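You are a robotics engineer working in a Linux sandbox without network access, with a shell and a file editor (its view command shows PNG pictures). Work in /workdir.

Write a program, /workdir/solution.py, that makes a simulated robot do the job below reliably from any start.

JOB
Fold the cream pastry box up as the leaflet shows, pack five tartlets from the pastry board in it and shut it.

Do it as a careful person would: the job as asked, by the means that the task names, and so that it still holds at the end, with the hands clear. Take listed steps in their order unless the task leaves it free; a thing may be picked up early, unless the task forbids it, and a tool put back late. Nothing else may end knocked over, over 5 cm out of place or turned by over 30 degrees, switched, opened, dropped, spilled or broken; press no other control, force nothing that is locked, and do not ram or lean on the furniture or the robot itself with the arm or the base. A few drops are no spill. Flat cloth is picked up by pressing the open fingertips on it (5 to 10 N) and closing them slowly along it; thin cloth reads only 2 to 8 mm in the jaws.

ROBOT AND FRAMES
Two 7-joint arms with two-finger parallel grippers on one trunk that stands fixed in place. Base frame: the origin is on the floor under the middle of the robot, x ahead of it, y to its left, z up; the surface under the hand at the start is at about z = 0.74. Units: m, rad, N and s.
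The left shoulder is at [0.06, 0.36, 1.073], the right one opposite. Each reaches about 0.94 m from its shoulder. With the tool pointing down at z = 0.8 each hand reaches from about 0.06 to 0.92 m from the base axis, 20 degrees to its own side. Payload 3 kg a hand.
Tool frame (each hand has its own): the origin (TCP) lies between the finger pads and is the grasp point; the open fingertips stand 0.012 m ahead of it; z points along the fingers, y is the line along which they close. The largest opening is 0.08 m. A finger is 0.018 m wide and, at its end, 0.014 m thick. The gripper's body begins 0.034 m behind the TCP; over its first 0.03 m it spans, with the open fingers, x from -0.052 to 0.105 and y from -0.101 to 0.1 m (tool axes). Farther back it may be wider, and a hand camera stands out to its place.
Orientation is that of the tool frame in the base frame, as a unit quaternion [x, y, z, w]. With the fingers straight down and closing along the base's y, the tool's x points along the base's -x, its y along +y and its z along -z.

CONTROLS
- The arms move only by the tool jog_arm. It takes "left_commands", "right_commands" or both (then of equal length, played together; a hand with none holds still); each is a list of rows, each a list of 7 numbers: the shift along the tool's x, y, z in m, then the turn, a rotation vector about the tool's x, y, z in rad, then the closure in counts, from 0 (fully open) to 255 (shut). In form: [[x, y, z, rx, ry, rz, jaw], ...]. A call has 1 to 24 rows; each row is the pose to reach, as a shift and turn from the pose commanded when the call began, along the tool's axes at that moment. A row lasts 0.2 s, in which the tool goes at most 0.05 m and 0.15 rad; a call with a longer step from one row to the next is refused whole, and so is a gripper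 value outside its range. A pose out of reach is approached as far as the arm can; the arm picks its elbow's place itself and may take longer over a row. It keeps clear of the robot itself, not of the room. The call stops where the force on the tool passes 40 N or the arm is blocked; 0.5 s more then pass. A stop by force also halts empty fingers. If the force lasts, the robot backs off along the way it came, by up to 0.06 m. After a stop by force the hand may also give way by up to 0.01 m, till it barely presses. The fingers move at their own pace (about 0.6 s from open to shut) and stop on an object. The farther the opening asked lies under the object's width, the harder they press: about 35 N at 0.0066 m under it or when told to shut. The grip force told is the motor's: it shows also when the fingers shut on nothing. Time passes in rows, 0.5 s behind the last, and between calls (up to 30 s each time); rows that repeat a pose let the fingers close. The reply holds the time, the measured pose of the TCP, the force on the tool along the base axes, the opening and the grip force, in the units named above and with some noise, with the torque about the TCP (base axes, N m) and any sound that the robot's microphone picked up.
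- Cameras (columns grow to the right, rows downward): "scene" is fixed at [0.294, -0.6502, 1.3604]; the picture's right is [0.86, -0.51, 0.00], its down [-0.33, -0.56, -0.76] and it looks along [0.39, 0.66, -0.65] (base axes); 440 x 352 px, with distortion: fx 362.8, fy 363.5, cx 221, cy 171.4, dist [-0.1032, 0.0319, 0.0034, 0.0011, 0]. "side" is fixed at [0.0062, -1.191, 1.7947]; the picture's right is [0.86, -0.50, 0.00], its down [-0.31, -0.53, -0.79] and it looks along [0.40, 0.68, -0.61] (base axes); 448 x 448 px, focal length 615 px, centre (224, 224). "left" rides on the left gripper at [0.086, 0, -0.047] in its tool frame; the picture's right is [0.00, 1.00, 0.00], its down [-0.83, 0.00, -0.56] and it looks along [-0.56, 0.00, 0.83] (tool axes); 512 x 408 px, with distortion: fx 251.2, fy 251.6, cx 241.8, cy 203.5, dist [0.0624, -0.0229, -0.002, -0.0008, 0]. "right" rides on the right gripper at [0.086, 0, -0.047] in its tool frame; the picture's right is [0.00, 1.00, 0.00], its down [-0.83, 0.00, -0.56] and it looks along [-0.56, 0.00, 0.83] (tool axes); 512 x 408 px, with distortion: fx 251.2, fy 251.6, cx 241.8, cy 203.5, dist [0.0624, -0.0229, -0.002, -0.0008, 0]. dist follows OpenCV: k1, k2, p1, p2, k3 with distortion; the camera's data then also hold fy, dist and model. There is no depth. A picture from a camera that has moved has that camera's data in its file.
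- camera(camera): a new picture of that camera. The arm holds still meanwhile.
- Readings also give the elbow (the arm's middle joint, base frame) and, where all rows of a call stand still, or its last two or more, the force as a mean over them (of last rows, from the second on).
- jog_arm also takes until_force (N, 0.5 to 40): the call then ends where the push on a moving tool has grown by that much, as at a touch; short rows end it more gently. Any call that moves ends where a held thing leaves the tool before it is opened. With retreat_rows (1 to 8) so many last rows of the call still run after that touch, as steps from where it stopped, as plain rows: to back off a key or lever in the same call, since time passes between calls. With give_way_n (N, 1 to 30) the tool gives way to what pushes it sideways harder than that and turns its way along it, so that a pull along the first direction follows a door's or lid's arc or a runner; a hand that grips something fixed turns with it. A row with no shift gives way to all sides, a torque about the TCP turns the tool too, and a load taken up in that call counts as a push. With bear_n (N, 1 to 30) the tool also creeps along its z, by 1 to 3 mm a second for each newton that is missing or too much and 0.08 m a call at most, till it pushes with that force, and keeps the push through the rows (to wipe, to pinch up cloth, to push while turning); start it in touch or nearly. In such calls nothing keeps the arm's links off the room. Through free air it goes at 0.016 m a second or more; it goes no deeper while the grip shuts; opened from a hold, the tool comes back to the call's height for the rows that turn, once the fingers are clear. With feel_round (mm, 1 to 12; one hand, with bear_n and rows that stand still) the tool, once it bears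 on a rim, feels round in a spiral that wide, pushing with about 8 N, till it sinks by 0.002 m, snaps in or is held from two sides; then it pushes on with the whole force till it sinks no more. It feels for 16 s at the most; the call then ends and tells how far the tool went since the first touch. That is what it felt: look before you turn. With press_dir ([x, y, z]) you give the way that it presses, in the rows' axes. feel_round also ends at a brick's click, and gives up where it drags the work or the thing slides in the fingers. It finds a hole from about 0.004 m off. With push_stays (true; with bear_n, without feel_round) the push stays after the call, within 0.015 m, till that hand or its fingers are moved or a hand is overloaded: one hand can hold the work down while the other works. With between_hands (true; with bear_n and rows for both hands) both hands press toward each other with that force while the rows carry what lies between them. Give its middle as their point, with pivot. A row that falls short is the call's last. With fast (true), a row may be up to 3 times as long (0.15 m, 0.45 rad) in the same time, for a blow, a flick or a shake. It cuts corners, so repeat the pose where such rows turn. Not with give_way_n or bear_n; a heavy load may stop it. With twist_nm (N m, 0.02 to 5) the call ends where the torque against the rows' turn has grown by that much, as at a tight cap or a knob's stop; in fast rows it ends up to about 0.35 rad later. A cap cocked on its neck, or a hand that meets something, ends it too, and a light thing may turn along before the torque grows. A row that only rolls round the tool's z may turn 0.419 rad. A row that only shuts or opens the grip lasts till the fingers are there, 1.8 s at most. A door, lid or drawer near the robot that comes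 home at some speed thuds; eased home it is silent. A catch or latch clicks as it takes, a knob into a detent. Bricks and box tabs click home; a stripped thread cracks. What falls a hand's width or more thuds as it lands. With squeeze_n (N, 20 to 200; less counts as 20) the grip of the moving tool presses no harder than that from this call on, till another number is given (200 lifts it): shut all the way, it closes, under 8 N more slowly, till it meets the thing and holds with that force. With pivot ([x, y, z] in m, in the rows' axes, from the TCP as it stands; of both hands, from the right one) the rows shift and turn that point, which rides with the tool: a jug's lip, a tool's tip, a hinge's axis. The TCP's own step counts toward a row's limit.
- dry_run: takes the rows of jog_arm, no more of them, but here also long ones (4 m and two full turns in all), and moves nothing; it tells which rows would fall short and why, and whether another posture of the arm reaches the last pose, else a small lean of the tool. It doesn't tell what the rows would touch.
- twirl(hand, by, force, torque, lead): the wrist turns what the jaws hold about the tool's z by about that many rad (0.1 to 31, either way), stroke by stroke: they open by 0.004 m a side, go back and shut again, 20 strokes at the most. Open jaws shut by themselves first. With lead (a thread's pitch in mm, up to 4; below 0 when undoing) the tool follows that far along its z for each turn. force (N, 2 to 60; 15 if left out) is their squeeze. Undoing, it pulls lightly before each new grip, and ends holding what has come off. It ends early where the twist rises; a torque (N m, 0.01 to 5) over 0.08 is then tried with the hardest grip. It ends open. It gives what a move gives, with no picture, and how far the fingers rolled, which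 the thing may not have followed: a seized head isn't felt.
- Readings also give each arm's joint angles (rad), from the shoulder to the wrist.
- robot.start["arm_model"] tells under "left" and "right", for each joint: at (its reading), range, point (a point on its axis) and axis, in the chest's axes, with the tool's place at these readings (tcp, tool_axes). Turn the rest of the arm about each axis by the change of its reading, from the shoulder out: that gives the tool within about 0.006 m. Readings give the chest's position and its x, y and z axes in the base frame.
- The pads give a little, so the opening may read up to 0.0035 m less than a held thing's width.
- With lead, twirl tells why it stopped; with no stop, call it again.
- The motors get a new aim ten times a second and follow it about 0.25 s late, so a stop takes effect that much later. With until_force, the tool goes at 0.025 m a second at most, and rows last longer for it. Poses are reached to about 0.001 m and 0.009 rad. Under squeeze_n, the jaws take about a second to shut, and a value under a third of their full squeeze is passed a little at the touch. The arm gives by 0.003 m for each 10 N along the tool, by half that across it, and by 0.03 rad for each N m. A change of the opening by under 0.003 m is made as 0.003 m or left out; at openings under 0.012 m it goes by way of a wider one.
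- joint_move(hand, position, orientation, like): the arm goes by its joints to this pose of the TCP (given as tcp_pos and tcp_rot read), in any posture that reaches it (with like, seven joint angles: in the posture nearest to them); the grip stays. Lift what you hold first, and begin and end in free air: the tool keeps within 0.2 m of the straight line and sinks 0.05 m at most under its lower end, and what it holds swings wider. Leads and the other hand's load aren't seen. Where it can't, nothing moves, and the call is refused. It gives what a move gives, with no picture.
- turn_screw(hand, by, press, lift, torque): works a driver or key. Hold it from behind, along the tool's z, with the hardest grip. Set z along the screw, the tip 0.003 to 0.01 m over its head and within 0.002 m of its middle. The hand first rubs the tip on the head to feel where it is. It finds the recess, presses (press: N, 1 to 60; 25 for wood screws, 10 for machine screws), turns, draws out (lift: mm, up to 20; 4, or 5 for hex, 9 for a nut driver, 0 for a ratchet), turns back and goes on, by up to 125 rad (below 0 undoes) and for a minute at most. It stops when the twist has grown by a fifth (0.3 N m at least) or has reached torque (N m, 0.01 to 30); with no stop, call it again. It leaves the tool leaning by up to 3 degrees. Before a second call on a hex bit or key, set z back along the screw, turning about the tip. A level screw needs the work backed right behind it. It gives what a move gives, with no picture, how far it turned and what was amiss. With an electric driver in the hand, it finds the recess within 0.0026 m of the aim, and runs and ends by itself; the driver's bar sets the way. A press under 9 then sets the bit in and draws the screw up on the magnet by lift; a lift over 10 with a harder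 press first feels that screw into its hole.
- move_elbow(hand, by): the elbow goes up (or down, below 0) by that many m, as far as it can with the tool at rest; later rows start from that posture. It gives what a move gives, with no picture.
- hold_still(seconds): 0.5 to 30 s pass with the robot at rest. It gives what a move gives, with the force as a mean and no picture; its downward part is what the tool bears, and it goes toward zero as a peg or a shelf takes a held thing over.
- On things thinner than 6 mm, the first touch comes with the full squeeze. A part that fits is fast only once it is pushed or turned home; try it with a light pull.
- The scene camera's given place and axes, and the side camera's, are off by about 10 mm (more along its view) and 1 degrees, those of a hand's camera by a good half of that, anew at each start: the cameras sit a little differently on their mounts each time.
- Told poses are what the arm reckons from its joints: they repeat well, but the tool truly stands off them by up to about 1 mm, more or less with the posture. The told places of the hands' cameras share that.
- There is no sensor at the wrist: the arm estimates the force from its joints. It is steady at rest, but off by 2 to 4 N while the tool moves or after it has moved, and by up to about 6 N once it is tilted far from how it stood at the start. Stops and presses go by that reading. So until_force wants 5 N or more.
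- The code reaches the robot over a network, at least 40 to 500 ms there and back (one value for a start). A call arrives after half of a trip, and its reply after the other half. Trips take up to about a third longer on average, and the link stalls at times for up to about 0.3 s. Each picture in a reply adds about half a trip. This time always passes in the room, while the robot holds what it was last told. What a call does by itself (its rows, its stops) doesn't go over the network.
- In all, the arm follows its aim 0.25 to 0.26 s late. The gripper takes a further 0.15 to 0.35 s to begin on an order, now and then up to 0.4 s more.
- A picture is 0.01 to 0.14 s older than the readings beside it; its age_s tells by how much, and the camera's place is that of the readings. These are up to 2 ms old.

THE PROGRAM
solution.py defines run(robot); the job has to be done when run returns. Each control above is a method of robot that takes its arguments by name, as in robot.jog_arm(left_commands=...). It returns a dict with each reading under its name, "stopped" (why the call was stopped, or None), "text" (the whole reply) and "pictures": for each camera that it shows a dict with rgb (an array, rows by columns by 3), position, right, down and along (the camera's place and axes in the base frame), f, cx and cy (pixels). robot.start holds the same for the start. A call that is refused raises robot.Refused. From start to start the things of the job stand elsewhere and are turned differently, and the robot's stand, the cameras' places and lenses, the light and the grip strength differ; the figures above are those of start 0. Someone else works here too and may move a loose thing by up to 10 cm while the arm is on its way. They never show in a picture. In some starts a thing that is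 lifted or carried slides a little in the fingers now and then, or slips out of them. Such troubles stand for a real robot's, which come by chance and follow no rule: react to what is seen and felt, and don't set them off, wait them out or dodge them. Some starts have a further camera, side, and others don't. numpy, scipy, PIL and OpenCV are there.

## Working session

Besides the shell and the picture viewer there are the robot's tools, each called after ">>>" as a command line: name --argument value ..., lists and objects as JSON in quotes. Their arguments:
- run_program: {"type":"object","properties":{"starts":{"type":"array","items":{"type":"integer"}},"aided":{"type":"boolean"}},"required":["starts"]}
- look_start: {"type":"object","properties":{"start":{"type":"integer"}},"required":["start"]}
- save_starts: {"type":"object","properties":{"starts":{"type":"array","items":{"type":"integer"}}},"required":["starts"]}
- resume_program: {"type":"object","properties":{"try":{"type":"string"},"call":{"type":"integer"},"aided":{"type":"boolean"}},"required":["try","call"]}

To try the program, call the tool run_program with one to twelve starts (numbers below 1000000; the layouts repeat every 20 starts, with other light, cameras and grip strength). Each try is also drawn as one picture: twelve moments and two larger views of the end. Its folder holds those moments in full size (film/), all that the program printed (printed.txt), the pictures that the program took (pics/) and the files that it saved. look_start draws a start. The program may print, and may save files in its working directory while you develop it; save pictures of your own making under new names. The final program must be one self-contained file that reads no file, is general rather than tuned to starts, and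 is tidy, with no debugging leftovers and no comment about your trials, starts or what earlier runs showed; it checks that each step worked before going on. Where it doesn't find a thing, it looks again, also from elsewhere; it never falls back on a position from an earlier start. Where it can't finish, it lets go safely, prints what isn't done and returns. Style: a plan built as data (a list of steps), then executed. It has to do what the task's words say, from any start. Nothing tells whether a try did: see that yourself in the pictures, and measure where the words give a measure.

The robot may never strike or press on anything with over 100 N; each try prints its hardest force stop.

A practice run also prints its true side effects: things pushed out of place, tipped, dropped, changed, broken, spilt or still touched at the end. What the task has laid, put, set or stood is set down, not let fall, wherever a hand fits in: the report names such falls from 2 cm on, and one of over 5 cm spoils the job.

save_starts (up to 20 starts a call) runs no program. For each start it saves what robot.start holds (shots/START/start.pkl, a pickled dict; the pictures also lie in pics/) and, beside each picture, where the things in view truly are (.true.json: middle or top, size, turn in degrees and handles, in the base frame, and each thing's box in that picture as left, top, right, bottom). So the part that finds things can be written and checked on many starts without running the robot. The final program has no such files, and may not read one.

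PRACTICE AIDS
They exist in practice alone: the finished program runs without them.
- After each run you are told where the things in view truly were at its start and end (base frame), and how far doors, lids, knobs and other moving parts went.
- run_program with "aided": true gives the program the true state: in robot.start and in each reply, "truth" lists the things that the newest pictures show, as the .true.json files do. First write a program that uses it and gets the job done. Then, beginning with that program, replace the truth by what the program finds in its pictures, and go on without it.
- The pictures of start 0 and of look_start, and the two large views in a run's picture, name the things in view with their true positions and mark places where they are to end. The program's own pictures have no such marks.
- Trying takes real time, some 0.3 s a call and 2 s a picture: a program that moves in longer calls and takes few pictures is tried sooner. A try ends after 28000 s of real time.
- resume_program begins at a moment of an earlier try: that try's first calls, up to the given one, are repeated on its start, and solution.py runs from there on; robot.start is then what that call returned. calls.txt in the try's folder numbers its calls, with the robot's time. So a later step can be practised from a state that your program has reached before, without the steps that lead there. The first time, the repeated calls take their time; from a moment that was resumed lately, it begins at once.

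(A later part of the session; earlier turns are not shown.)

```bash
cd /workdir && sed -n 1,360p src/f_job.py
```

```text
# ---------------------------------------------------------------------------
# The job
# ---------------------------------------------------------------------------

SIGN = {'near': 1, 'far': -1, 'back': 1, 'front': -1}
CAMERA_SIDE = {'left': -Y, 'right': Y}  # in the box's frame: the left hand works from the front, the right from behind
SPOTS = [(42, 40, X), (-42, 40, X), (42, -33, X), (-42, -33, X), (0, 3, Y)]  # in the box: x, y, line of the jaws


class Job:
    """What the robot knows of the scene, and the actions that the plan is made of."""

    def __init__(self, robot):
        self.robot, self.arms = robot, Arms(robot)
        self.mounts = {hand: Mount() for hand in HANDS}
        self.box = Box(640, -150, 180, 740)
        self.overview, self.edge, self.board, self.home = {}, None, None, None
        self.packed, self.carried = [], None
        self.attempt = 0

    # ----- looking and holding -----

    def move(self, **goals):
        self.arms.play(**{hand: self.arms.route(hand, goal, self.box.table + 120) for hand, goal in goals.items()})

    def parked(self, hand):
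        place = (600, 200, 210) if hand == 'left' else (620, -420, 180)
        return Pose(place + Z * self.box.table, leaning(OUTWARD[hand], 0), 80)

    def watching(self, hand):
        """Where a hand's camera overlooks the box."""
        if self.box.folds['back wall'] > 30:
            eye = np.array((-50, -230, 300) if hand == 'left' else (220, 150, 300))
            return gaze(self.box.world(eye), self.box.yaw + bearing(eye), 40)
        y = -110 if hand == 'left' else 215 if self.box.folds['front wall'] > 70 else 100
        return self.box.pose((0, y, 165), CAMERA_SIDE[hand])

    def picture(self, hand):
        return View(self.robot.camera(camera=hand)['pictures'][hand], self.mounts[hand], self.arms.balls(hand),
                    self.edge and (self.edge, self.box.table))

    def look(self, hands, changed=()):
        """Finds the box with these hands' cameras: from where they are, else from higher up and farther out."""
        for swing in (25, 90, 180):
            views = [self.picture(hand) for hand in hands]
            box = locate(views, self.box, changed, 110 + swing // 2, swing)
            if shown(views, box):
                self.box = box
                return views
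            self.move(**{hand: shifted(self.arms.aim[hand], 50 * Z + 20 * OUTWARD[hand]) for hand in hands})
        raise Failed('the box is not to be seen')

    def confirm(self, hand):
        """Looks again while the other hand is on the box, which must not have strayed meanwhile."""
        before = self.box
        self.look([hand])
        if self.box.distance(before) > 22:
            raise Failed('the box has moved')

    def inspect(self, changed=()):
        self.move(**{hand: self.watching(hand) for hand in HANDS})
        self.look(HANDS, changed)

    def hold(self, hand, point, lean, press):
        """Pins the card to the table with both open fingertips, aiming press below its face."""
        side = CAMERA_SIDE[hand]
        self.move(**{hand: self.box.pose((*point, 9), side, lean=lean)})
        self.arms.via(hand, [self.box.pose((*point, CARD - press), side, lean=lean)], 3)

    def lift(self, hand):
        self.arms.via(hand, [shifted(self.arms.aim[hand], 22 * Z)], 8)

    def let_go(self):
        """After a mishap: the hands open, unless one carries a tartlet, and draw back along their fingers."""
        self.arms.wait(1)
        for distance in (0, 30, 40):
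            paths = {}
            for hand in HANDS:
                self.arms.sync(hand)
                at, axes, gap = self.arms.aim[hand]
                away = -distance * axes[:, 2] * (at[2] < self.box.table + 250)
                paths[hand] = self.arms.line(hand, [Pose(at + away, axes, max(gap, 24))] * 3, 8)
            try:
                self.arms.play(**paths)
            except Failed:
                self.arms.wait(1)
        for hand in HANDS:
            self.arms.sync(hand)

    # ----- getting ready -----

    def survey(self):
        """Finds the blank, the table's edge and the pastry board from high above."""
        right, left = ((-180, 200), (-320, 100), (-80, 330))[self.attempt % 3]
        self.move(right=gaze((460, right, 1190), 180, 22), left=gaze((480, left, 1170), 180, 24))
        self.overview = {hand: self.picture(hand) for hand in HANDS}
        self.box = locate([self.overview['right']], Box(640, right, 180, self.box.table), reach=240, swing=180)
        if not shown([self.overview['right']], self.box):
            raise Failed('the blank is not to be seen')
        self.measure_room()
        for hand in HANDS:
            self.arms.elbow_out(hand, self.parked(hand))

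    def measure_room(self):
        self.edge = find_table_edge(self.overview['right'], self.box.table)
        tartlets = find_tartlets(self.overview['left'], self.box.table + BOARD[2])
        if len(tartlets) < 3:
            raise Failed('the tartlets are not to be seen')
        self.board = find_board(self.overview['left'], np.mean(tartlets, 0), 50)

    def place_before_board(self, x, y, *zones):
        """The place (x, y), moved to the right till the board is out of these zones: (x from, x to, y up to)."""
        rim = np.concatenate([np.linspace(a, b, 30) for a, b in zip(self.board, np.roll(self.board, 1, 0))])
        limits = [point[1] - front for point in rim for low, high, front in zones if low < point[0] - x < high]
        return np.array([x, min([y, *limits]), self.box.table])

    def over_blank(self):
        self.move(right=self.box.pose((0, 110, 230), Y))
        self.look(['right'])

    def feel_table(self):
        """Measures the table's height by touching the blank."""
        self.over_blank()
        self.move(right=self.box.pose((0, 20, 25), Y))
        if not self.arms.touch('right', 45):
            raise Failed('no table is felt')
        self.arms.via('right', [shifted(self.arms.aim['right'], -2 * Z)])
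        self.box.table = self.arms.measured('right').at[2] - TIP - CARD
        self.move(right=self.box.pose((0, 110, 230), Y))
        self.confirm('right')

    def lay_square(self):
        """Slides the blank till its front faces the board and its near side overhangs the table's edge."""
        x = np.clip(530, self.edge + 76, self.edge + 120)
        goal = self.place_before_board(x, -175, (-105, 105, 210), (-160, 160, 160))
        for _ in range(14):
            self.over_blank()
            angle, way = wrap(180 - self.box.yaw), goal - self.box.origin
            if abs(angle) > 15:
                way[0] = max(way[0], min(self.edge + 170 - self.box.x, 0))
            if norm(way) > (9 if abs(angle) < 3 else 35):
                self.drag(way * min(1, 160 / norm(way)))
            elif abs(angle) >= 3:
                self.swing(np.clip(angle, -32, 32))
            else:
                self.home = self.box.copy()
                return
        raise Failed('the blank does not follow')

    def drag(self, way):
        spot = 110 * Y * (max(self.box.folds['near side'], self.box.folds['far side']) > 55)
        self.hold('right', (spot - 0.12 * way @ self.box.axes)[:2], 20, 4)
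        self.arms.via('right', [shifted(self.arms.aim['right'], way / 0.85)], 6)
        self.lift('right')
        self.box.add('x', way[0])
        self.box.add('y', way[1])

    def swing(self, angle):
        """Turns the blank by pushing a wing's edge sideways; beyond the table the finger reaches lower."""
        box, out, pivot = self.box, X * np.sign(angle), np.array([0, -40, 0])

        def at(reach, height, angle=0):
            point = out * reach + 215 * Y
            beyond = self.edge - box.world(pivot + turn(Z, angle) @ (point - pivot))[0]
            height -= np.interp(beyond, (22, 32), (0, 6))
            return box.turned(box.pose(point + height * Z, Y, 80, 4, out, -2.5, 1), pivot, Z, angle)

        self.move(right=at(148, 12))
        self.arms.via('right', [at(147, 1.3), at(132, 1.3)], 3)
        self.arms.play(right=[at(132, 1.3, a) for a in np.linspace(0, angle, int(abs(angle) / 2) + 2)])
        self.arms.via('right', [at(138, 1.3, angle), at(138, 25, angle)], 10)
        box.x, box.y, _ = box.world(pivot - turn(Z, angle) @ pivot)
        box.add('yaw', angle)

    def calibrate(self):
        """Learns how the hand cameras really sit, from views of the blank all round."""
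        self.over_blank()
        sights = {'right': (((0, -150, 300), 270, 28), ((110, -60, 320), 345, 28), ((-90, -40, 320), 180, 24)),
                  'left': (((110, 190, 300), 45, 36), ((0, 200, 270), 90, 34), ((-110, 130, 320), 150, 32))}
        views = []
        for hand, eyes in sights.items():
            for eye, azimuth, pitch in eyes:
                self.move(**{hand: gaze(self.box.origin + eye, azimuth, pitch)})
                views.append(self.picture(hand))
            self.move(**{hand: self.parked(hand)})
            self.arms.elbow_out(hand, self.parked(hand))
        if not adjust_mounts(views, self.box):
            for mount in self.mounts.values():
                mount.error[:] = 0
            raise Failed('the views of the blank disagree')
        self.measure_room()

    # ----- sides and ears -----

    def seat(self, at, out, reach, height, give):
        """Sets the right pad against a cut edge till the arm gives by so much. Returns its depth and idle error."""
        idle = self.arms.give('right') @ self.box.axes
        height, depth = height - idle[2], give + 1
        self.arms.via('right', [at(reach + 6, max(height, 0) + 3), at(reach + 5, height),
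                                at(reach - depth, height - 1)], 3)
        for _ in range(3):
            missing = give - (self.arms.give('right') @ self.box.axes - idle) @ out
            if abs(missing) < 0.7:
                break
            depth += 1.4 * missing
            self.arms.via('right', [at(reach - depth, height - 1)], 3)
        return depth, idle

    def on_side(self, out, y, lean, tilt=-2.5):
        """Poses of the right hand's outer pad, by distance from a side's crease and height."""
        box = self.box
        return lambda reach, height: box.pose(out * (96.5 + reach) + y * Y + height * Z, Y, 80, lean, out, tilt, 1)

    def pin_for_side(self, out):
        """The left hand pins the base and is braced against the push from out."""
        self.hold('left', (-6, -40), 22, 12)
        self.arms.via('left', [shifted(self.arms.aim['left'], self.box.axes @ out * 7)], 4)
        self.confirm('right')

    def crack(self, out, give=4.3, top=25):
        """Lifts a side that lies flat on the table by the friction of a pad on its cut edge."""
        at = self.on_side(out, 22, 3)
        self.move(right=at(56, 8))
        depth, idle = self.seat(at, out, 48, (-1.2, -2, 0.8)[self.attempt % 3], give)
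        self.arms.via('right', [at(48 * cos(a) - depth - min(1, a / 10), 48 * sin(a) - idle[2])
                                for a in np.linspace(0, top, 7)[1:]])
        held = (self.arms.give('right') @ self.box.axes - idle) @ out > 1.2
        if held:
            self.arms.wait(2)
        self.arms.via('right', [at(54, 48 * sin(top) - 8), at(56, 8)], 10)
        return held

    def raise_side(self, which):
        """Lifts a side by its cut edge, far enough for a finger to get behind it."""
        out, rest = X * SIGN[which], self.box.folds[f'{which} side']
        self.pin_for_side(out)
        overhangs = self.box.world(out * 144.5)[0] < self.edge - 9 and rest < 5
        at = self.on_side(out, 22, 10, -12 if overhangs else -2.5)
        if overhangs or rest >= 5:
            self.move(right=at(56, 8))
        elif self.crack(out):
            rest = 8
            self.arms.via('right', [at(56, 8)])
        else:
            raise Failed('the pad slid off the edge')
        height = -6 if overhangs else max(2.5, 48 * sin(rest) - 7)
        depth, idle = self.seat(at, out, 48 * cos(rest), height, 4)
        self.arms.via('right', [at(48 * cos(a) - depth * np.clip((60 - a) / 35, 0.25, 1),
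                                   height + 48 * (sin(a) - sin(rest)) - idle[2]) for a in np.linspace(rest, 72, 9)[1:]])
        self.arms.wait(3)
        away = shifted(self.arms.aim['right'], self.box.axes @ out * 30)
        self.arms.via('right', [away, shifted(away, 30 * Z), self.watching('right')], 20)
        self.lift('left')

    def fold_side(self, which, end=139):
        """Folds a side well past upright, since it springs back."""
        out = X * SIGN[which]
        self.hold('left', (0, -108), 18, 10)
        self.confirm('right')
        at, start = self.on_side(out, -20, 20), min(self.box.folds[f'{which} side'] - 3, 60)
        arc = [at(48 * cos(a) + 1.5 - max(0, 60 - a) / 10, 48 * sin(a) - 9) if a <= 90 else at(*on_panel(39, a))
               for a in np.linspace(start, end, int((end - start) / 6))]
        self.move(right=at(52, 48 * sin(start) + 4))
        self.arms.via('right', [at(51, 48 * sin(start) - 11)] + arc, 8)
        self.arms.wait(6)
        self.arms.via('right', [at(39 * cos(end) + 8, 39 * sin(end) + 10), at(4, 50), at(22, 62)], 12)
        self.move(right=self.watching('right'))
        self.lift('left')

    def fold_ear(self, which, end_of_box, end):
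        """The outer finger sweeps an ear round; then the jaws press it toward its side wall."""
        hand, holder = ('right', 'left') if end_of_box == 'back' else HANDS
        out, side = X * SIGN[which], Y * SIGN[end_of_box]
        lean = 8 if (hand, which) == ('left', 'far') else 0
        self.hold(holder, *(((0, -108), 18, 10) if holder == 'left' else ((0, 110), 15, 7)))
        self.confirm(hand)
        box = self.box

        def at(x, y, gap=60, pad=1, height=18):
            return box.pose(out * x + side * y + Z * height, side, gap, lean, out, 0, pad)

        def face(angle, reach):
            return np.array([98 - reach * sin(angle) + 1.5 * cos(angle), 79.7 + reach * cos(angle) + 1.5 * sin(angle)])

        def sweep(angle):
            return at(*face(angle, 42 + angle / 15)) if angle <= 90 else at(*face(angle, 34) - (14, 0))

        def press(angle, room):
            x, y = face(angle, np.interp(angle, (90, 135), (32, 41))) + (min(1.5, room / 4 - 1.5), 0)
            return at(x, y, 98 - x + room, -1)

        end += 2 * self.attempt
        self.move(**{hand: at(114, 121.7, height=40)})
        self.arms.via(hand, [at(114, 121.7)] + [sweep(a) for a in (*range(0, 121, 15), 132)], 9)
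        self.arms.wait(1.5)
        self.arms.via(hand, [at(52, 85), at(45, 112), at(66, 122, 54, -1), at(66, 100, 54, -1)], 25)
        self.arms.via(hand, [press(*v) for v in ((90, 22), (105, 20), (120, 17), (135, 12), (145, 6), (end, 0),
                                                 (end, 0))], 9)
        self.arms.wait(6)
        self.arms.via(hand, [press(*v) for v in ((145, 8), (130, 14), (110, 20), (90, 22), (78, 22))]
                      + [shifted(press(78, 22), 55 * Z)], 15)
        self.move(**{hand: self.watching(hand)})
        self.lift(holder)

    # ----- the double front wall -----

    def fold_front(self):
        """The right hand holds the far side; the left raises the front wall and rolls the inner wall over it."""
        held, start = self.box.copy(), np.clip(self.box.folds['far side'], 70, 90)

        def grip(angle, up=0, gap=0, reach=27):
            point = (up ** 2 / 386 - 96.5 - reach * cos(angle), 45, 1.5 + reach * sin(angle) + up)
            return held.pose(point, Y, gap, 20, -X, angle - 90)

        self.move(right=grip(start, 0, 44, 70))
        self.arms.via('right', [grip(start, 0, gap) for gap in (44, 30, 20, 12, 0, 0, 0)], 15)
        self.raise_front(grip, start)
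        shift = min(70, -110 - held.y)
        held.add('y', shift)
        self.box.add('y', shift)
        self.home = held
        self.arms.play(right=self.arms.line('right', [grip(74)], 12),
                       left=self.arms.line('left', [self.box.pose((0, -150, 150), -Y)], 20))
        self.look(['left'], ['front wall'])
        if self.box.folds['front wall'] < 25:
            raise Failed('the front wall stayed down')
        self.roll_inner_wall(grip)
        self.arms.via('right', [grip(90, 0, 30)] * 3 + [grip(90, 0, 30, 80)], 20)

    def raise_front(self, grip, start):
        """Tips the box sideways to get the left fingers under the front flap, which they then swing up."""
        def at(y, z):
            return self.box.corner((-62, y, z), -Y, 12, 22)

        self.arms.play(right=[grip(start + (90 - start) * k, 50 * k) for k in np.arange(1, 7) / 6],
                       left=self.arms.route('left', at(-188, 60), self.box.table + 120))
        self.arms.via('left', [at(-186, 26), at(-170.5, 26)], 10)
        shares = np.arange(1, 9) / 8
        self.arms.play(right=[grip(90 - 16 * k, 50 * (1 - k)) for k in shares],
                       left=[at(-170.5 + 13 * k ** 1.6, 26 + 4 * k) for k in shares])
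        self.arms.via('left', [at(-74 - (89 - a / 18) * cos(a) - 1.5 * sin(a), 1.5 + (89 - a / 18) * sin(a))
                               for a in (24, 28, 32, 36, 42, 48, 56, 64, 72, 80, 86)], 12)
        self.arms.wait(3)
        self.arms.via('left', [at(-125, 72), at(-170, 72), at(-175, 110)], 12)

    def roll_inner_wall(self, grip):
        """The left hand's inner finger rolls the flap over the ears; then its jaws squeeze the double wall."""
        def at(y, z, gap, tilt=0):
            return self.box.pose((53, y, z), X, gap, 0, Y, tilt, 1)

        def behind(y, z, tilt, gap=12):
            return at(y - 14 * cos(tilt), z - 14 * sin(tilt), gap, tilt)

        self.move(left=behind(-168, 48, 22))
        self.arms.via('left', [behind(y, z, 22) for y, z in ((-155, 50), (-140, 62), (-125, 74), (-108, 84))], 8)
        self.arms.play(right=self.arms.line('right', [grip(90)], 10),
                       left=[behind(-108 + 3 * k, 84 + k, 22) for k in (1, 2, 3)])
        for top, tilt in ((0, 22), (20, 18), (40, 12), (60, 6), (80, 0)):
```

```bash
cd /workdir && sed -n 361,701p src/f_job.py; cat src/g_plan.py
```

```text
            self.arms.via('left', [behind(*on_inner_wall(top, 0, 36), tilt, 12 + max(0, top - 20) / 2)], 6)
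        for inner in (10, 25, 40, 55):
            y, z = on_inner_wall(90, inner, 36) - (6 if inner < 20 else 0, 0)
            self.arms.via('left', [at(y, z, y + 76.5)] * 2, 5)
        for point in ((-49, 12, 27), (-52, 8, 24), (-57, 8, 19), (-62, 9, 13), (-66, 10, 8), (-70.5, 10, 0),
                      (-70.5, 10, 0), (-66.5, 9, 8), (-65.5, 8, 10), (-64, 8, 13), (-56, 10, 29)):
            self.arms.via('left', [at(*point)] * 2, 4)
        self.arms.via('left', [at(-56, 80, 29)], 20)

    def press_tabs(self):
        """Presses on the wall's top till the tabs have clicked into their slots."""
        def at(height):
            return self.box.pose((0, -69, height), -Y)

        self.move(left=at(58))
        self.arms.via('left', [at(42 - self.attempt)], 2)
        self.arms.via('left', [at(60), at(100)], 10)
        if self.arms.clicks < 2 and self.attempt < 2:
            raise Failed('the tabs have not clicked')

    # ----- the lid -----

    def on_wall(self, gap=0, height=24):
        """The left hand astride the near side wall."""
        return self.box.pose((96.5, -33, height), -Y, gap, 30)

    def take_wall(self):
        self.move(left=self.on_wall(36, 72))
        self.arms.via('left', [self.on_wall(gap) for gap in (36, 20, 12, 0, 0, 0)], 15)
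        if not 0.8 < self.arms.measured('left').gap < 6:
            raise Failed('the side wall is not in the jaws')

    def leave_wall(self):
        away = [self.box.pose((96.5, y, z), -Y, 24, 30) for y, z in ((-52, 60), (-80, 70), (-160, 110))]
        self.arms.via('left', [self.on_wall(24, 22)] * 4 + away, 20)

    def carry_tray(self, margin):
        """Moves the tray to where both hands reach its lid, with its middle at least margin from the table's edge."""
        goal = self.place_before_board(max(582, self.edge + margin), -85, (-115, 115, 93), (-160, -70, 150))
        self.home = Box(*goal[:2], 180, self.box.table, self.box.folds)
        if self.box.distance(self.home) < 20:
            return
        self.take_wall()
        self.arms.via('left', [self.on_wall(0, 28)])
        self.box = self.home.copy()
        self.arms.via('left', [self.on_wall(0, 28), self.on_wall()], 12)
        self.leave_wall()

    def behind_lid(self, point, lean=28, x=0):
        return self.box.corner(point + x * X, Y, 80, lean)

    def crease_lid(self):
        """Raises back wall and lid, creases both, and lays them back; the lid then floats above the table."""
        self.take_wall()
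        tipped = [self.box.turned(self.on_wall(), -75.5 * Y, X, angle) for angle in range(10)]
        inward, length = Y * sin(28) + Z * cos(28), 178
        under = on_lid(9, 0, length) - 24 * inward
        self.arms.play(left=tipped[1::2], right=self.arms.route(
            'right', self.behind_lid(under * Y + 35 * Y + 40 * Z), self.box.table + 120))
        self.arms.via('right', [self.behind_lid(under + 30 * Y), self.behind_lid(under)], 8)
        self.arms.play(left=tipped[8::-1] + [self.on_wall(0, 22), self.on_wall(0, 20)])
        up = ([on_lid(back, 0, length) - (24 - (back - 9) / 5) * inward for back in range(12, 63, 5)]
              + [on_lid(back, 0, length - 14) for back in range(66, 91, 6)]
              + [on_lid(90, lid, length - 14) for lid in np.linspace(8, 40 + 4 * self.attempt, 6)])
        self.arms.via('right', [self.behind_lid(point) for point in up], 20)
        self.arms.wait(2)

        def before(back, lid):
            return self.behind_lid(on_lid(back, lid, 160, -CARD / 2) - 2 * PAD * Y, 0)

        self.arms.via('right', [self.behind_lid(on_lid(*v, 164)) for v in ((90, 25), (75, 20), (55, 18), (40, 18))]
                      + [self.behind_lid(np.array(p), 0) for p in ((0, 225, 240), (0, 90, 255))] + [before(62, 22)], 35)
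        self.arms.via('right', [before(*v) for v in ((52, 18), (42, 15), (32, 12), (22, 9), (12, 6), (4, 4), (0, 2),
                                                     (0, 0.5))], 30)
        self.arms.wait(3)
        self.arms.via('right', [before(*v) for v in ((0, 6), (6, 14), (10, 24))], 30)
        self.leave_wall()

    def fold_on_lid(self, spot, start, way, arc, off, dwell):
        """The right hand gets under a panel of the floating lid, the left presses the lid flat, the right folds."""
        def holder(height):
            return self.box.pose((*spot, height), -Y, lean=22)

        self.move(left=holder(42), right=start)
        self.arms.via('right', way, 8)
        self.arms.via('left', [holder(height) for height in range(19, -3, -3)], 8)
        self.arms.via('right', arc, 8)
        self.arms.wait(dwell)
        self.arms.via('right', off, 12)
        self.arms.via('left', [holder(42)], 8)

    def fold_wing(self, which):
        out, end = X * SIGN[which], 162 + 2 * self.attempt

        def at(reach, height, tilt=0):
            return self.box.pose(out * (92 + reach) + 226 * Y + height * Z, Y, 80, 12, out, tilt, 1)

        def under(angle):
            tilt = 24 * np.clip((85 - angle) / 50, 0, 1)
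            return at(40 * cos(angle) + 1.5 * sin(angle) - 8 * sin(tilt) - tilt / 10,
                      1.5 + 40 * sin(angle) - 8 * cos(tilt), -tilt)

        self.fold_on_lid((-18 * SIGN[which], 156), at(58, 30, -24), [at(50, 8, -24), under(19)],
                         [under(a) for a in range(25, 91, 5)] + [at(*on_panel(31, a)) for a in np.linspace(98, end, 9)],
                         [at(31 * cos(end) + 8, 31 * sin(end) + 10), at(4, 42), at(22, 54)], 6)

    def fold_flap(self):
        """Creases the flap only so far that it stays springy: its spring is what holds the lid shut."""
        def at(reach, height):
            return self.box.corner((-20, 260 + reach, height), Y, 12, 24)

        def under(angle):
            if angle > 66:
                return at(*on_panel(31, angle))
            return at(40 * cos(angle) + 1.5 * sin(angle) - 4 - min(80 - angle, 45) / 12, 40 * sin(angle) - 7.5)

        self.fold_on_lid((20, 176), at(54, 50), [at(52, 13), under(30)],
                         [under(a) for a in np.linspace(36, 100 + 3 * self.attempt, 12)], [at(25, 35), at(35, 60)], 4)

    # ----- packing -----

    def tartlets(self, view):
        """Feet of the tartlets in this view: those in the box, in its frame, and the others."""
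        inside, outside, table = [], [], self.box.table
        for foot in find_tartlets(view, table + BOARD[2]):
            pixel = view.pixels(foot + Z * TARTLET_HEIGHT)
            on_floor, on_table = (view.ground(pixel, table + level + TARTLET_HEIGHT) - Z * TARTLET_HEIGHT
                                  for level in (CARD, 0))
            if np.all(np.abs(self.box.local(on_floor)[:2]) < (90, 66)):
                inside.append(self.box.local(on_floor) * (1, 1, 0))
            else:
                on_board = cv2.pointPolygonTest(np.float32(self.board[:, :2]), foot[:2].tolist(), False) > 0
                outside.append(foot if on_board else on_table)
        return inside, outside

    def count_packed(self):
        self.move(left=gaze(self.box.world((0, -25, 270)), self.box.yaw - 90, 20),
                  right=self.box.pose((0, 290, 170), Y))
        self.packed = self.tartlets(self.look(['left'])[0])[0]

    def holds_tartlet(self):
        return self.arms.now['left_gripper_force'] > 0.8

    def grasp_for(self, foot, others):
        """The left hand round a tartlet's rim: clear of the others, and leaned if it is far away."""
        def room(azimuth):
            return min([45] + [norm(foot + reach * heading(azimuth + 90) - other)
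                               for other in others for reach in (-40, 40) if norm(other - foot) > 20])

        back = (SHOULDERS['left'] - foot) * (1, 1, 0)
        lean = np.clip((norm(back) - 780) / 3, 0, 30)
        side = heading(max((bearing(back) + angle for angle in (0, -30, 30, -60, -90, -120)), key=room))
        axes = turn(np.cross(Z, back) / norm(back), lean) @ leaning(side, 0)
        return Pose(foot + Z * (17 + 5 * sin(lean)), axes, 66)

    def reach_tartlet(self):
        """Comes down over the nearest tartlet in stages, and starts anew whenever that has moved."""
        aside = ((0, 0), (-60, -90), (40, 70))[self.attempt % 3]
        self.move(left=gaze(self.board.mean(0) + (aside[0], 100 + aside[1], 370), 90, 20))
        view = self.picture('left')
        self.board = find_board(view, self.board.mean(0), 110)
        target, grasp, height = SHOULDERS['left'], None, None
        for _ in range(8):
            loose_ones = self.tartlets(view)[1]
            if not loose_ones:
                break
            foot = min(loose_ones, key=lambda foot: norm(foot - target))
            if height == 28 and norm(foot - target) < 8:
                return grasp
            height = 28 if height == 100 and norm(foot - target) < 15 else 100
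            target, grasp = foot, self.grasp_for(foot, loose_ones)
            hover = shifted(grasp, -height * grasp.axes[:, 2])
            self.arms.play(left=self.arms.route('left', hover, hover.at[2]))
            view = self.picture('left')
        raise Failed('no tartlet is to be seen')

    def fetch_tartlet(self):
        """Takes a tartlet lightly by its rim and brings it, low over the table, to the front of the box."""
        grasp = self.reach_tartlet()
        self.arms.via('left', [grasp], 15)
        self.arms.via('left', [grasp._replace(gap=44)] * 5)
        self.carried = grasp._replace(gap=44)
        self.arms.via('left', [shifted(self.carried, 12 * Z)], 5)
        if self.holds_tartlet():
            self.arms.via('left', [shifted(self.carried, 26 * Z), self.box.pose((0, -125, 43), -Y, 44),
                                   self.box.pose((0, -105, 65), -Y, 44)], 25)

    def free_spot(self):
        """Where the next tartlet goes, and how the jaws lie there."""
        def room(spot):
            middle, jaws = np.array([*spot[:2], 0]), spot[2]
            return min([norm(middle + reach * jaws - other) - size for other in self.packed
                        for reach, size in ((0, 50), (33, 35), (-33, 35))], default=50)

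        anywhere = ([(x, y, X) for x in range(-42, 43, 3) for y in range(-33, 41, 3)]
                    + [(x, y, Y) for x in range(-57, 58, 3) for y in range(-12, 22, 3)])
        return next((spot for spot in SPOTS if room(spot) > 2), None) or max(anywhere, key=room)

    def pack(self, count):
        """Brings the number of tartlets in the box up to count."""
        if self.attempt and not self.carried or count == 1:
            self.count_packed()
        if len(self.packed) >= count:
            return
        if not self.carried:
            self.fetch_tartlet()
        x, y, jaws = self.free_spot()
        slant = norm(self.carried.axes[:2, 2])

        def at(height, gap=44):
            return self.box.pose((x, y, 9 + 12 * slant + height), np.cross(jaws, Z), gap, 0, jaws)

        if self.holds_tartlet():
            self.arms.via('left', [at(56)], 25)
            self.look(['right'])
        if not self.holds_tartlet():
            self.carried = None
            raise Failed('the tartlet is not in the fingers')
        self.arms.via('left', [at(56), at(10), at(3), at(0)], 12)
        self.carried = None
        self.arms.via('left', [at(0, 52)] * 4 + [at(20, 52), at(100, 52)], 25)
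        self.count_packed()
        if len(self.packed) < count:
            raise Failed('the tartlet is not in the box')

    # ----- shutting -----

    def astride(self, lid, y=78, z=38):
        """The right hand with one fingertip behind the back wall and the other on the lid."""
        tilt = 90 - lid + np.degrees(np.arcsin(((49.5 - z) * sin(lid) + 1.5 + (74 - y) * cos(lid)) / 80))
        return self.box.pose((0, y, z), X, 80, 0, Y, -tilt, 1)

    def bring_lid_over(self):
        """The left hand pins the box by its front wall while the right brings the lid over till its wings are in."""
        bend, inward = self.box.folds['lid'], Y * sin(32) + Z * cos(32)

        def steady(height, y=0):
            return self.box.pose((0, y - 70.5 + PAD * cos(48), height), -Y, lean=48)

        def under(back, depth):
            return self.behind_lid(on_lid(back - 0.75 * bend, bend, 139.5) - depth * inward, 32, -18)

        def over(*way):
            return [self.behind_lid(on_lid(90, lid, reach), 28, -18) for lid, reach in way]

        self.move(left=steady(60), right=self.behind_lid(325 * Y + 60 * Z, 32, -18))
        self.arms.via('left', [steady(44)], 3)
        self.arms.via('right', [self.behind_lid(320 * Y + 16 * Z, 32, -18), under(9, 14)], 10)
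        self.arms.via('right', [under(back, 16 - (back - 9) / 12) for back in range(13, 59, 5)]
                      + [self.behind_lid(on_lid(back - 0.75 * bend, bend, 124), 30, -18) for back in range(66, 91, 6)],
                      20)
        self.arms.via('right', over((10, 116), (17, 110), (24, 105), (30, 102), (34, 102), (38, 102), (42, 102)), 12)
        self.arms.via('left', [steady(54), steady(58, -20), steady(75, -80)], 12)
        self.arms.via('right', over((46, 102), (50, 102), (56, 101), (62, 99)), 6)
        self.box.folds.update({'back wall': 88, 'lid': 65})

    def straddle_hinge(self):
        """The left hand keeps the lid down while the right one turns to hold both lid and back wall."""
        def on_top(rise, y=0):
            return self.box.pose(on_lid(90, 63, 127) + (28, y + PAD * cos(36), rise), -Y, lean=36)

        self.arms.via('left', [on_top(22, -95), on_top(14, -10)], 25)
        self.arms.via('left', [on_top(6), on_top(-1.5)], 4)
        off, goal, back = shifted(self.arms.aim['right'], 14 * Z), self.astride(63), self.box.axes @ Y
        self.arms.via('right', [off, shifted(off, 100 * back), shifted(goal, 32 * back + 18 * Z)], 20)
        self.arms.via('right', [shifted(goal, 8 * back + 5 * Z), goal], 5)
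        self.arms.via('left', [on_top(15)], 4)
        self.arms.via('left', [on_top(20, -80), self.box.pose((0, -170, 120), -Y, lean=15)])
        self.confirm('left')
        self.arms.via('right', [self.astride(63)], 4)

    def tuck_flap(self):
        """The left hand bends the flap in behind the front wall while the right lowers the lid."""
        def at(point):
            return self.box.corner(point + 18 * X, -Y, 80, 40)

        rest = on_flap(63, self.box.folds['flap'], 28)
        self.arms.via('left', [at(rest - 45 * Y + 10 * Z)], 20)
        self.arms.via('left', [at(rest - 10 * Y + 8 * Z)]
                      + [at(on_flap(63.5, angle - 63.5, 28) + 2 * Y) for angle in (118, 130, 142, 154, 160)], 9)
        for lid, y, z in ((66, -59.5, 79), (68, -59, 74), (70, -58.5, 69), (72, -58.5, 66), (74, -58.5, 65),
                          (76, -58.5, 65), (78, -59.5, 65)):
            self.arms.play(left=self.arms.line('left', [at(y * Y + z * Z)], 3),
                           right=self.arms.line('right', [self.astride(lid)], 3))
        self.arms.via('left', [at(-75 * Y + 70 * Z), at(-120 * Y + 90 * Z)], 8)
        for lid in (81, 84, 87, 90, 92):
            self.arms.via('right', [self.astride(lid)], 4)
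        self.arms.wait(6)
        self.arms.via('right', [self.astride(85), self.astride(70), self.astride(60, 90, 60),
                                self.box.pose((0, 130, 150), X, 80, 0, Y, -20, 1)], 10)
        self.arms.wait(4)

    def shut(self):
        self.bring_lid_over()
        self.straddle_hinge()
        self.tuck_flap()

    # ----- carrying out a step -----

    def put_back(self):
        """Brings the box back to its working place if it has strayed from there."""
        if self.home and self.box.distance(self.home) > 45:
            if self.box.folds['front wall'] < 70:
                self.lay_square()
            else:
                self.carry_tray(self.home.x - self.edge)
            self.inspect()

    def carry_out(self, step):
        """Does a step and checks it, as often as it allows. Tells whether it is done."""
        for self.attempt in range(step.tries):
            try:
                if self.attempt and step.rests:
                    self.inspect(list(step.rests))
                if not self.carried:
                    self.put_back()
                step.action(self, *step.arguments)
                if not step.rests:
                    return True
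                self.box.folds.update({name: sum(span) / 2 for name, span in step.rests.items()})
                self.inspect(list(step.rests))
                wrong = [f'the {name} rests at {self.box.folds[name]:.0f} degrees'
                         for name, (low, high) in step.rests.items() if not low <= self.box.folds[name] <= high]
                if not wrong:
                    return True
                print(f'{step.name}: {", ".join(wrong)}')
            except (Failed, self.robot.Refused) as trouble:
                print(f'{step.name}: {trouble}')
                self.let_go()
        return False

    def stand_clear(self):
        """Sets down what the left hand still carries, and takes both hands away."""
        try:
            if self.carried:
                self.move(left=self.carried)
                self.arms.via('left', [self.carried._replace(gap=66)] * 4)
            self.move(**{hand: self.parked(hand) for hand in HANDS})
        except (Failed, self.robot.Refused) as trouble:
            print(f'standing clear: {trouble}')
            self.let_go()


# rests: the angles between which these creases must rest once the hands are off.
Step = namedtuple('Step', 'name action arguments rests tries', defaults=((), {}, 4))
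DOUBLE_WALL = {'near side': (80, 100), 'far side': (80, 100), 'front wall': (82, 98), 'wall top': (55, 115),
               'inner wall': (65, 120)}

PLAN = [
    Step('find the blank and the pastry board', Job.survey),
    Step('feel the height of the table', Job.feel_table),
    Step('lay the blank square', Job.lay_square),
    Step('calibrate the hand cameras', Job.calibrate),
    Step('set the blank in its place', Job.lay_square),
    *[Step(f'raise the {which} side', Job.raise_side, (which,), {f'{which} side': (20, 60)}, 7)
      for which in ('near', 'far')],
    *[Step(f'fold the {which} side up', Job.fold_side, (which,), {f'{which} side': (68, 92)})
      for which in ('far', 'near')],
    *[Step(f'fold the {which} {end} ear in', Job.fold_ear, (which, end, angle), {f'{which} {end} ear': (80, 100)})
      for end, angle in (('back', 154), ('front', 152)) for which in ('near', 'far')],
    Step('raise the front wall and roll the inner wall over', Job.fold_front, (), DOUBLE_WALL),
    Step('press the tabs into their slots', Job.press_tabs, (), DOUBLE_WALL),
    Step('move the tray within reach', Job.carry_tray, (68,), {'front wall': (82, 98)}),
    Step('crease the back wall and the lid', Job.crease_lid, (), {'back wall': (2, 14), 'lid': (2, 14)}),
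    *[Step(f'fold the {which} wing in', Job.fold_wing, (which,), {f'{which} wing': (82, 100)})
      for which in ('far', 'near')],
    Step('fold the flap in', Job.fold_flap, (), {'flap': (38, 68)}),
    Step('move the tray wholly onto the table', Job.carry_tray, (115,), {'front wall': (82, 98)}),
    *[Step(f'pack tartlet {count}', Job.pack, (count,), tries=6) for count in range(1, 6)],
    Step('shut the lid', Job.shut, (), {'back wall': (82, 98), 'lid': (83, 97)}),
]


def run(robot):
    job = Job(robot)
    for index, step in enumerate(PLAN):
        if not job.carry_out(step):
            print('Not done:', '; '.join(step.name for step in PLAN[index:]))
            break
    else:
        print('Done: the box is folded, packed and shut.')
    job.stand_clear()
```

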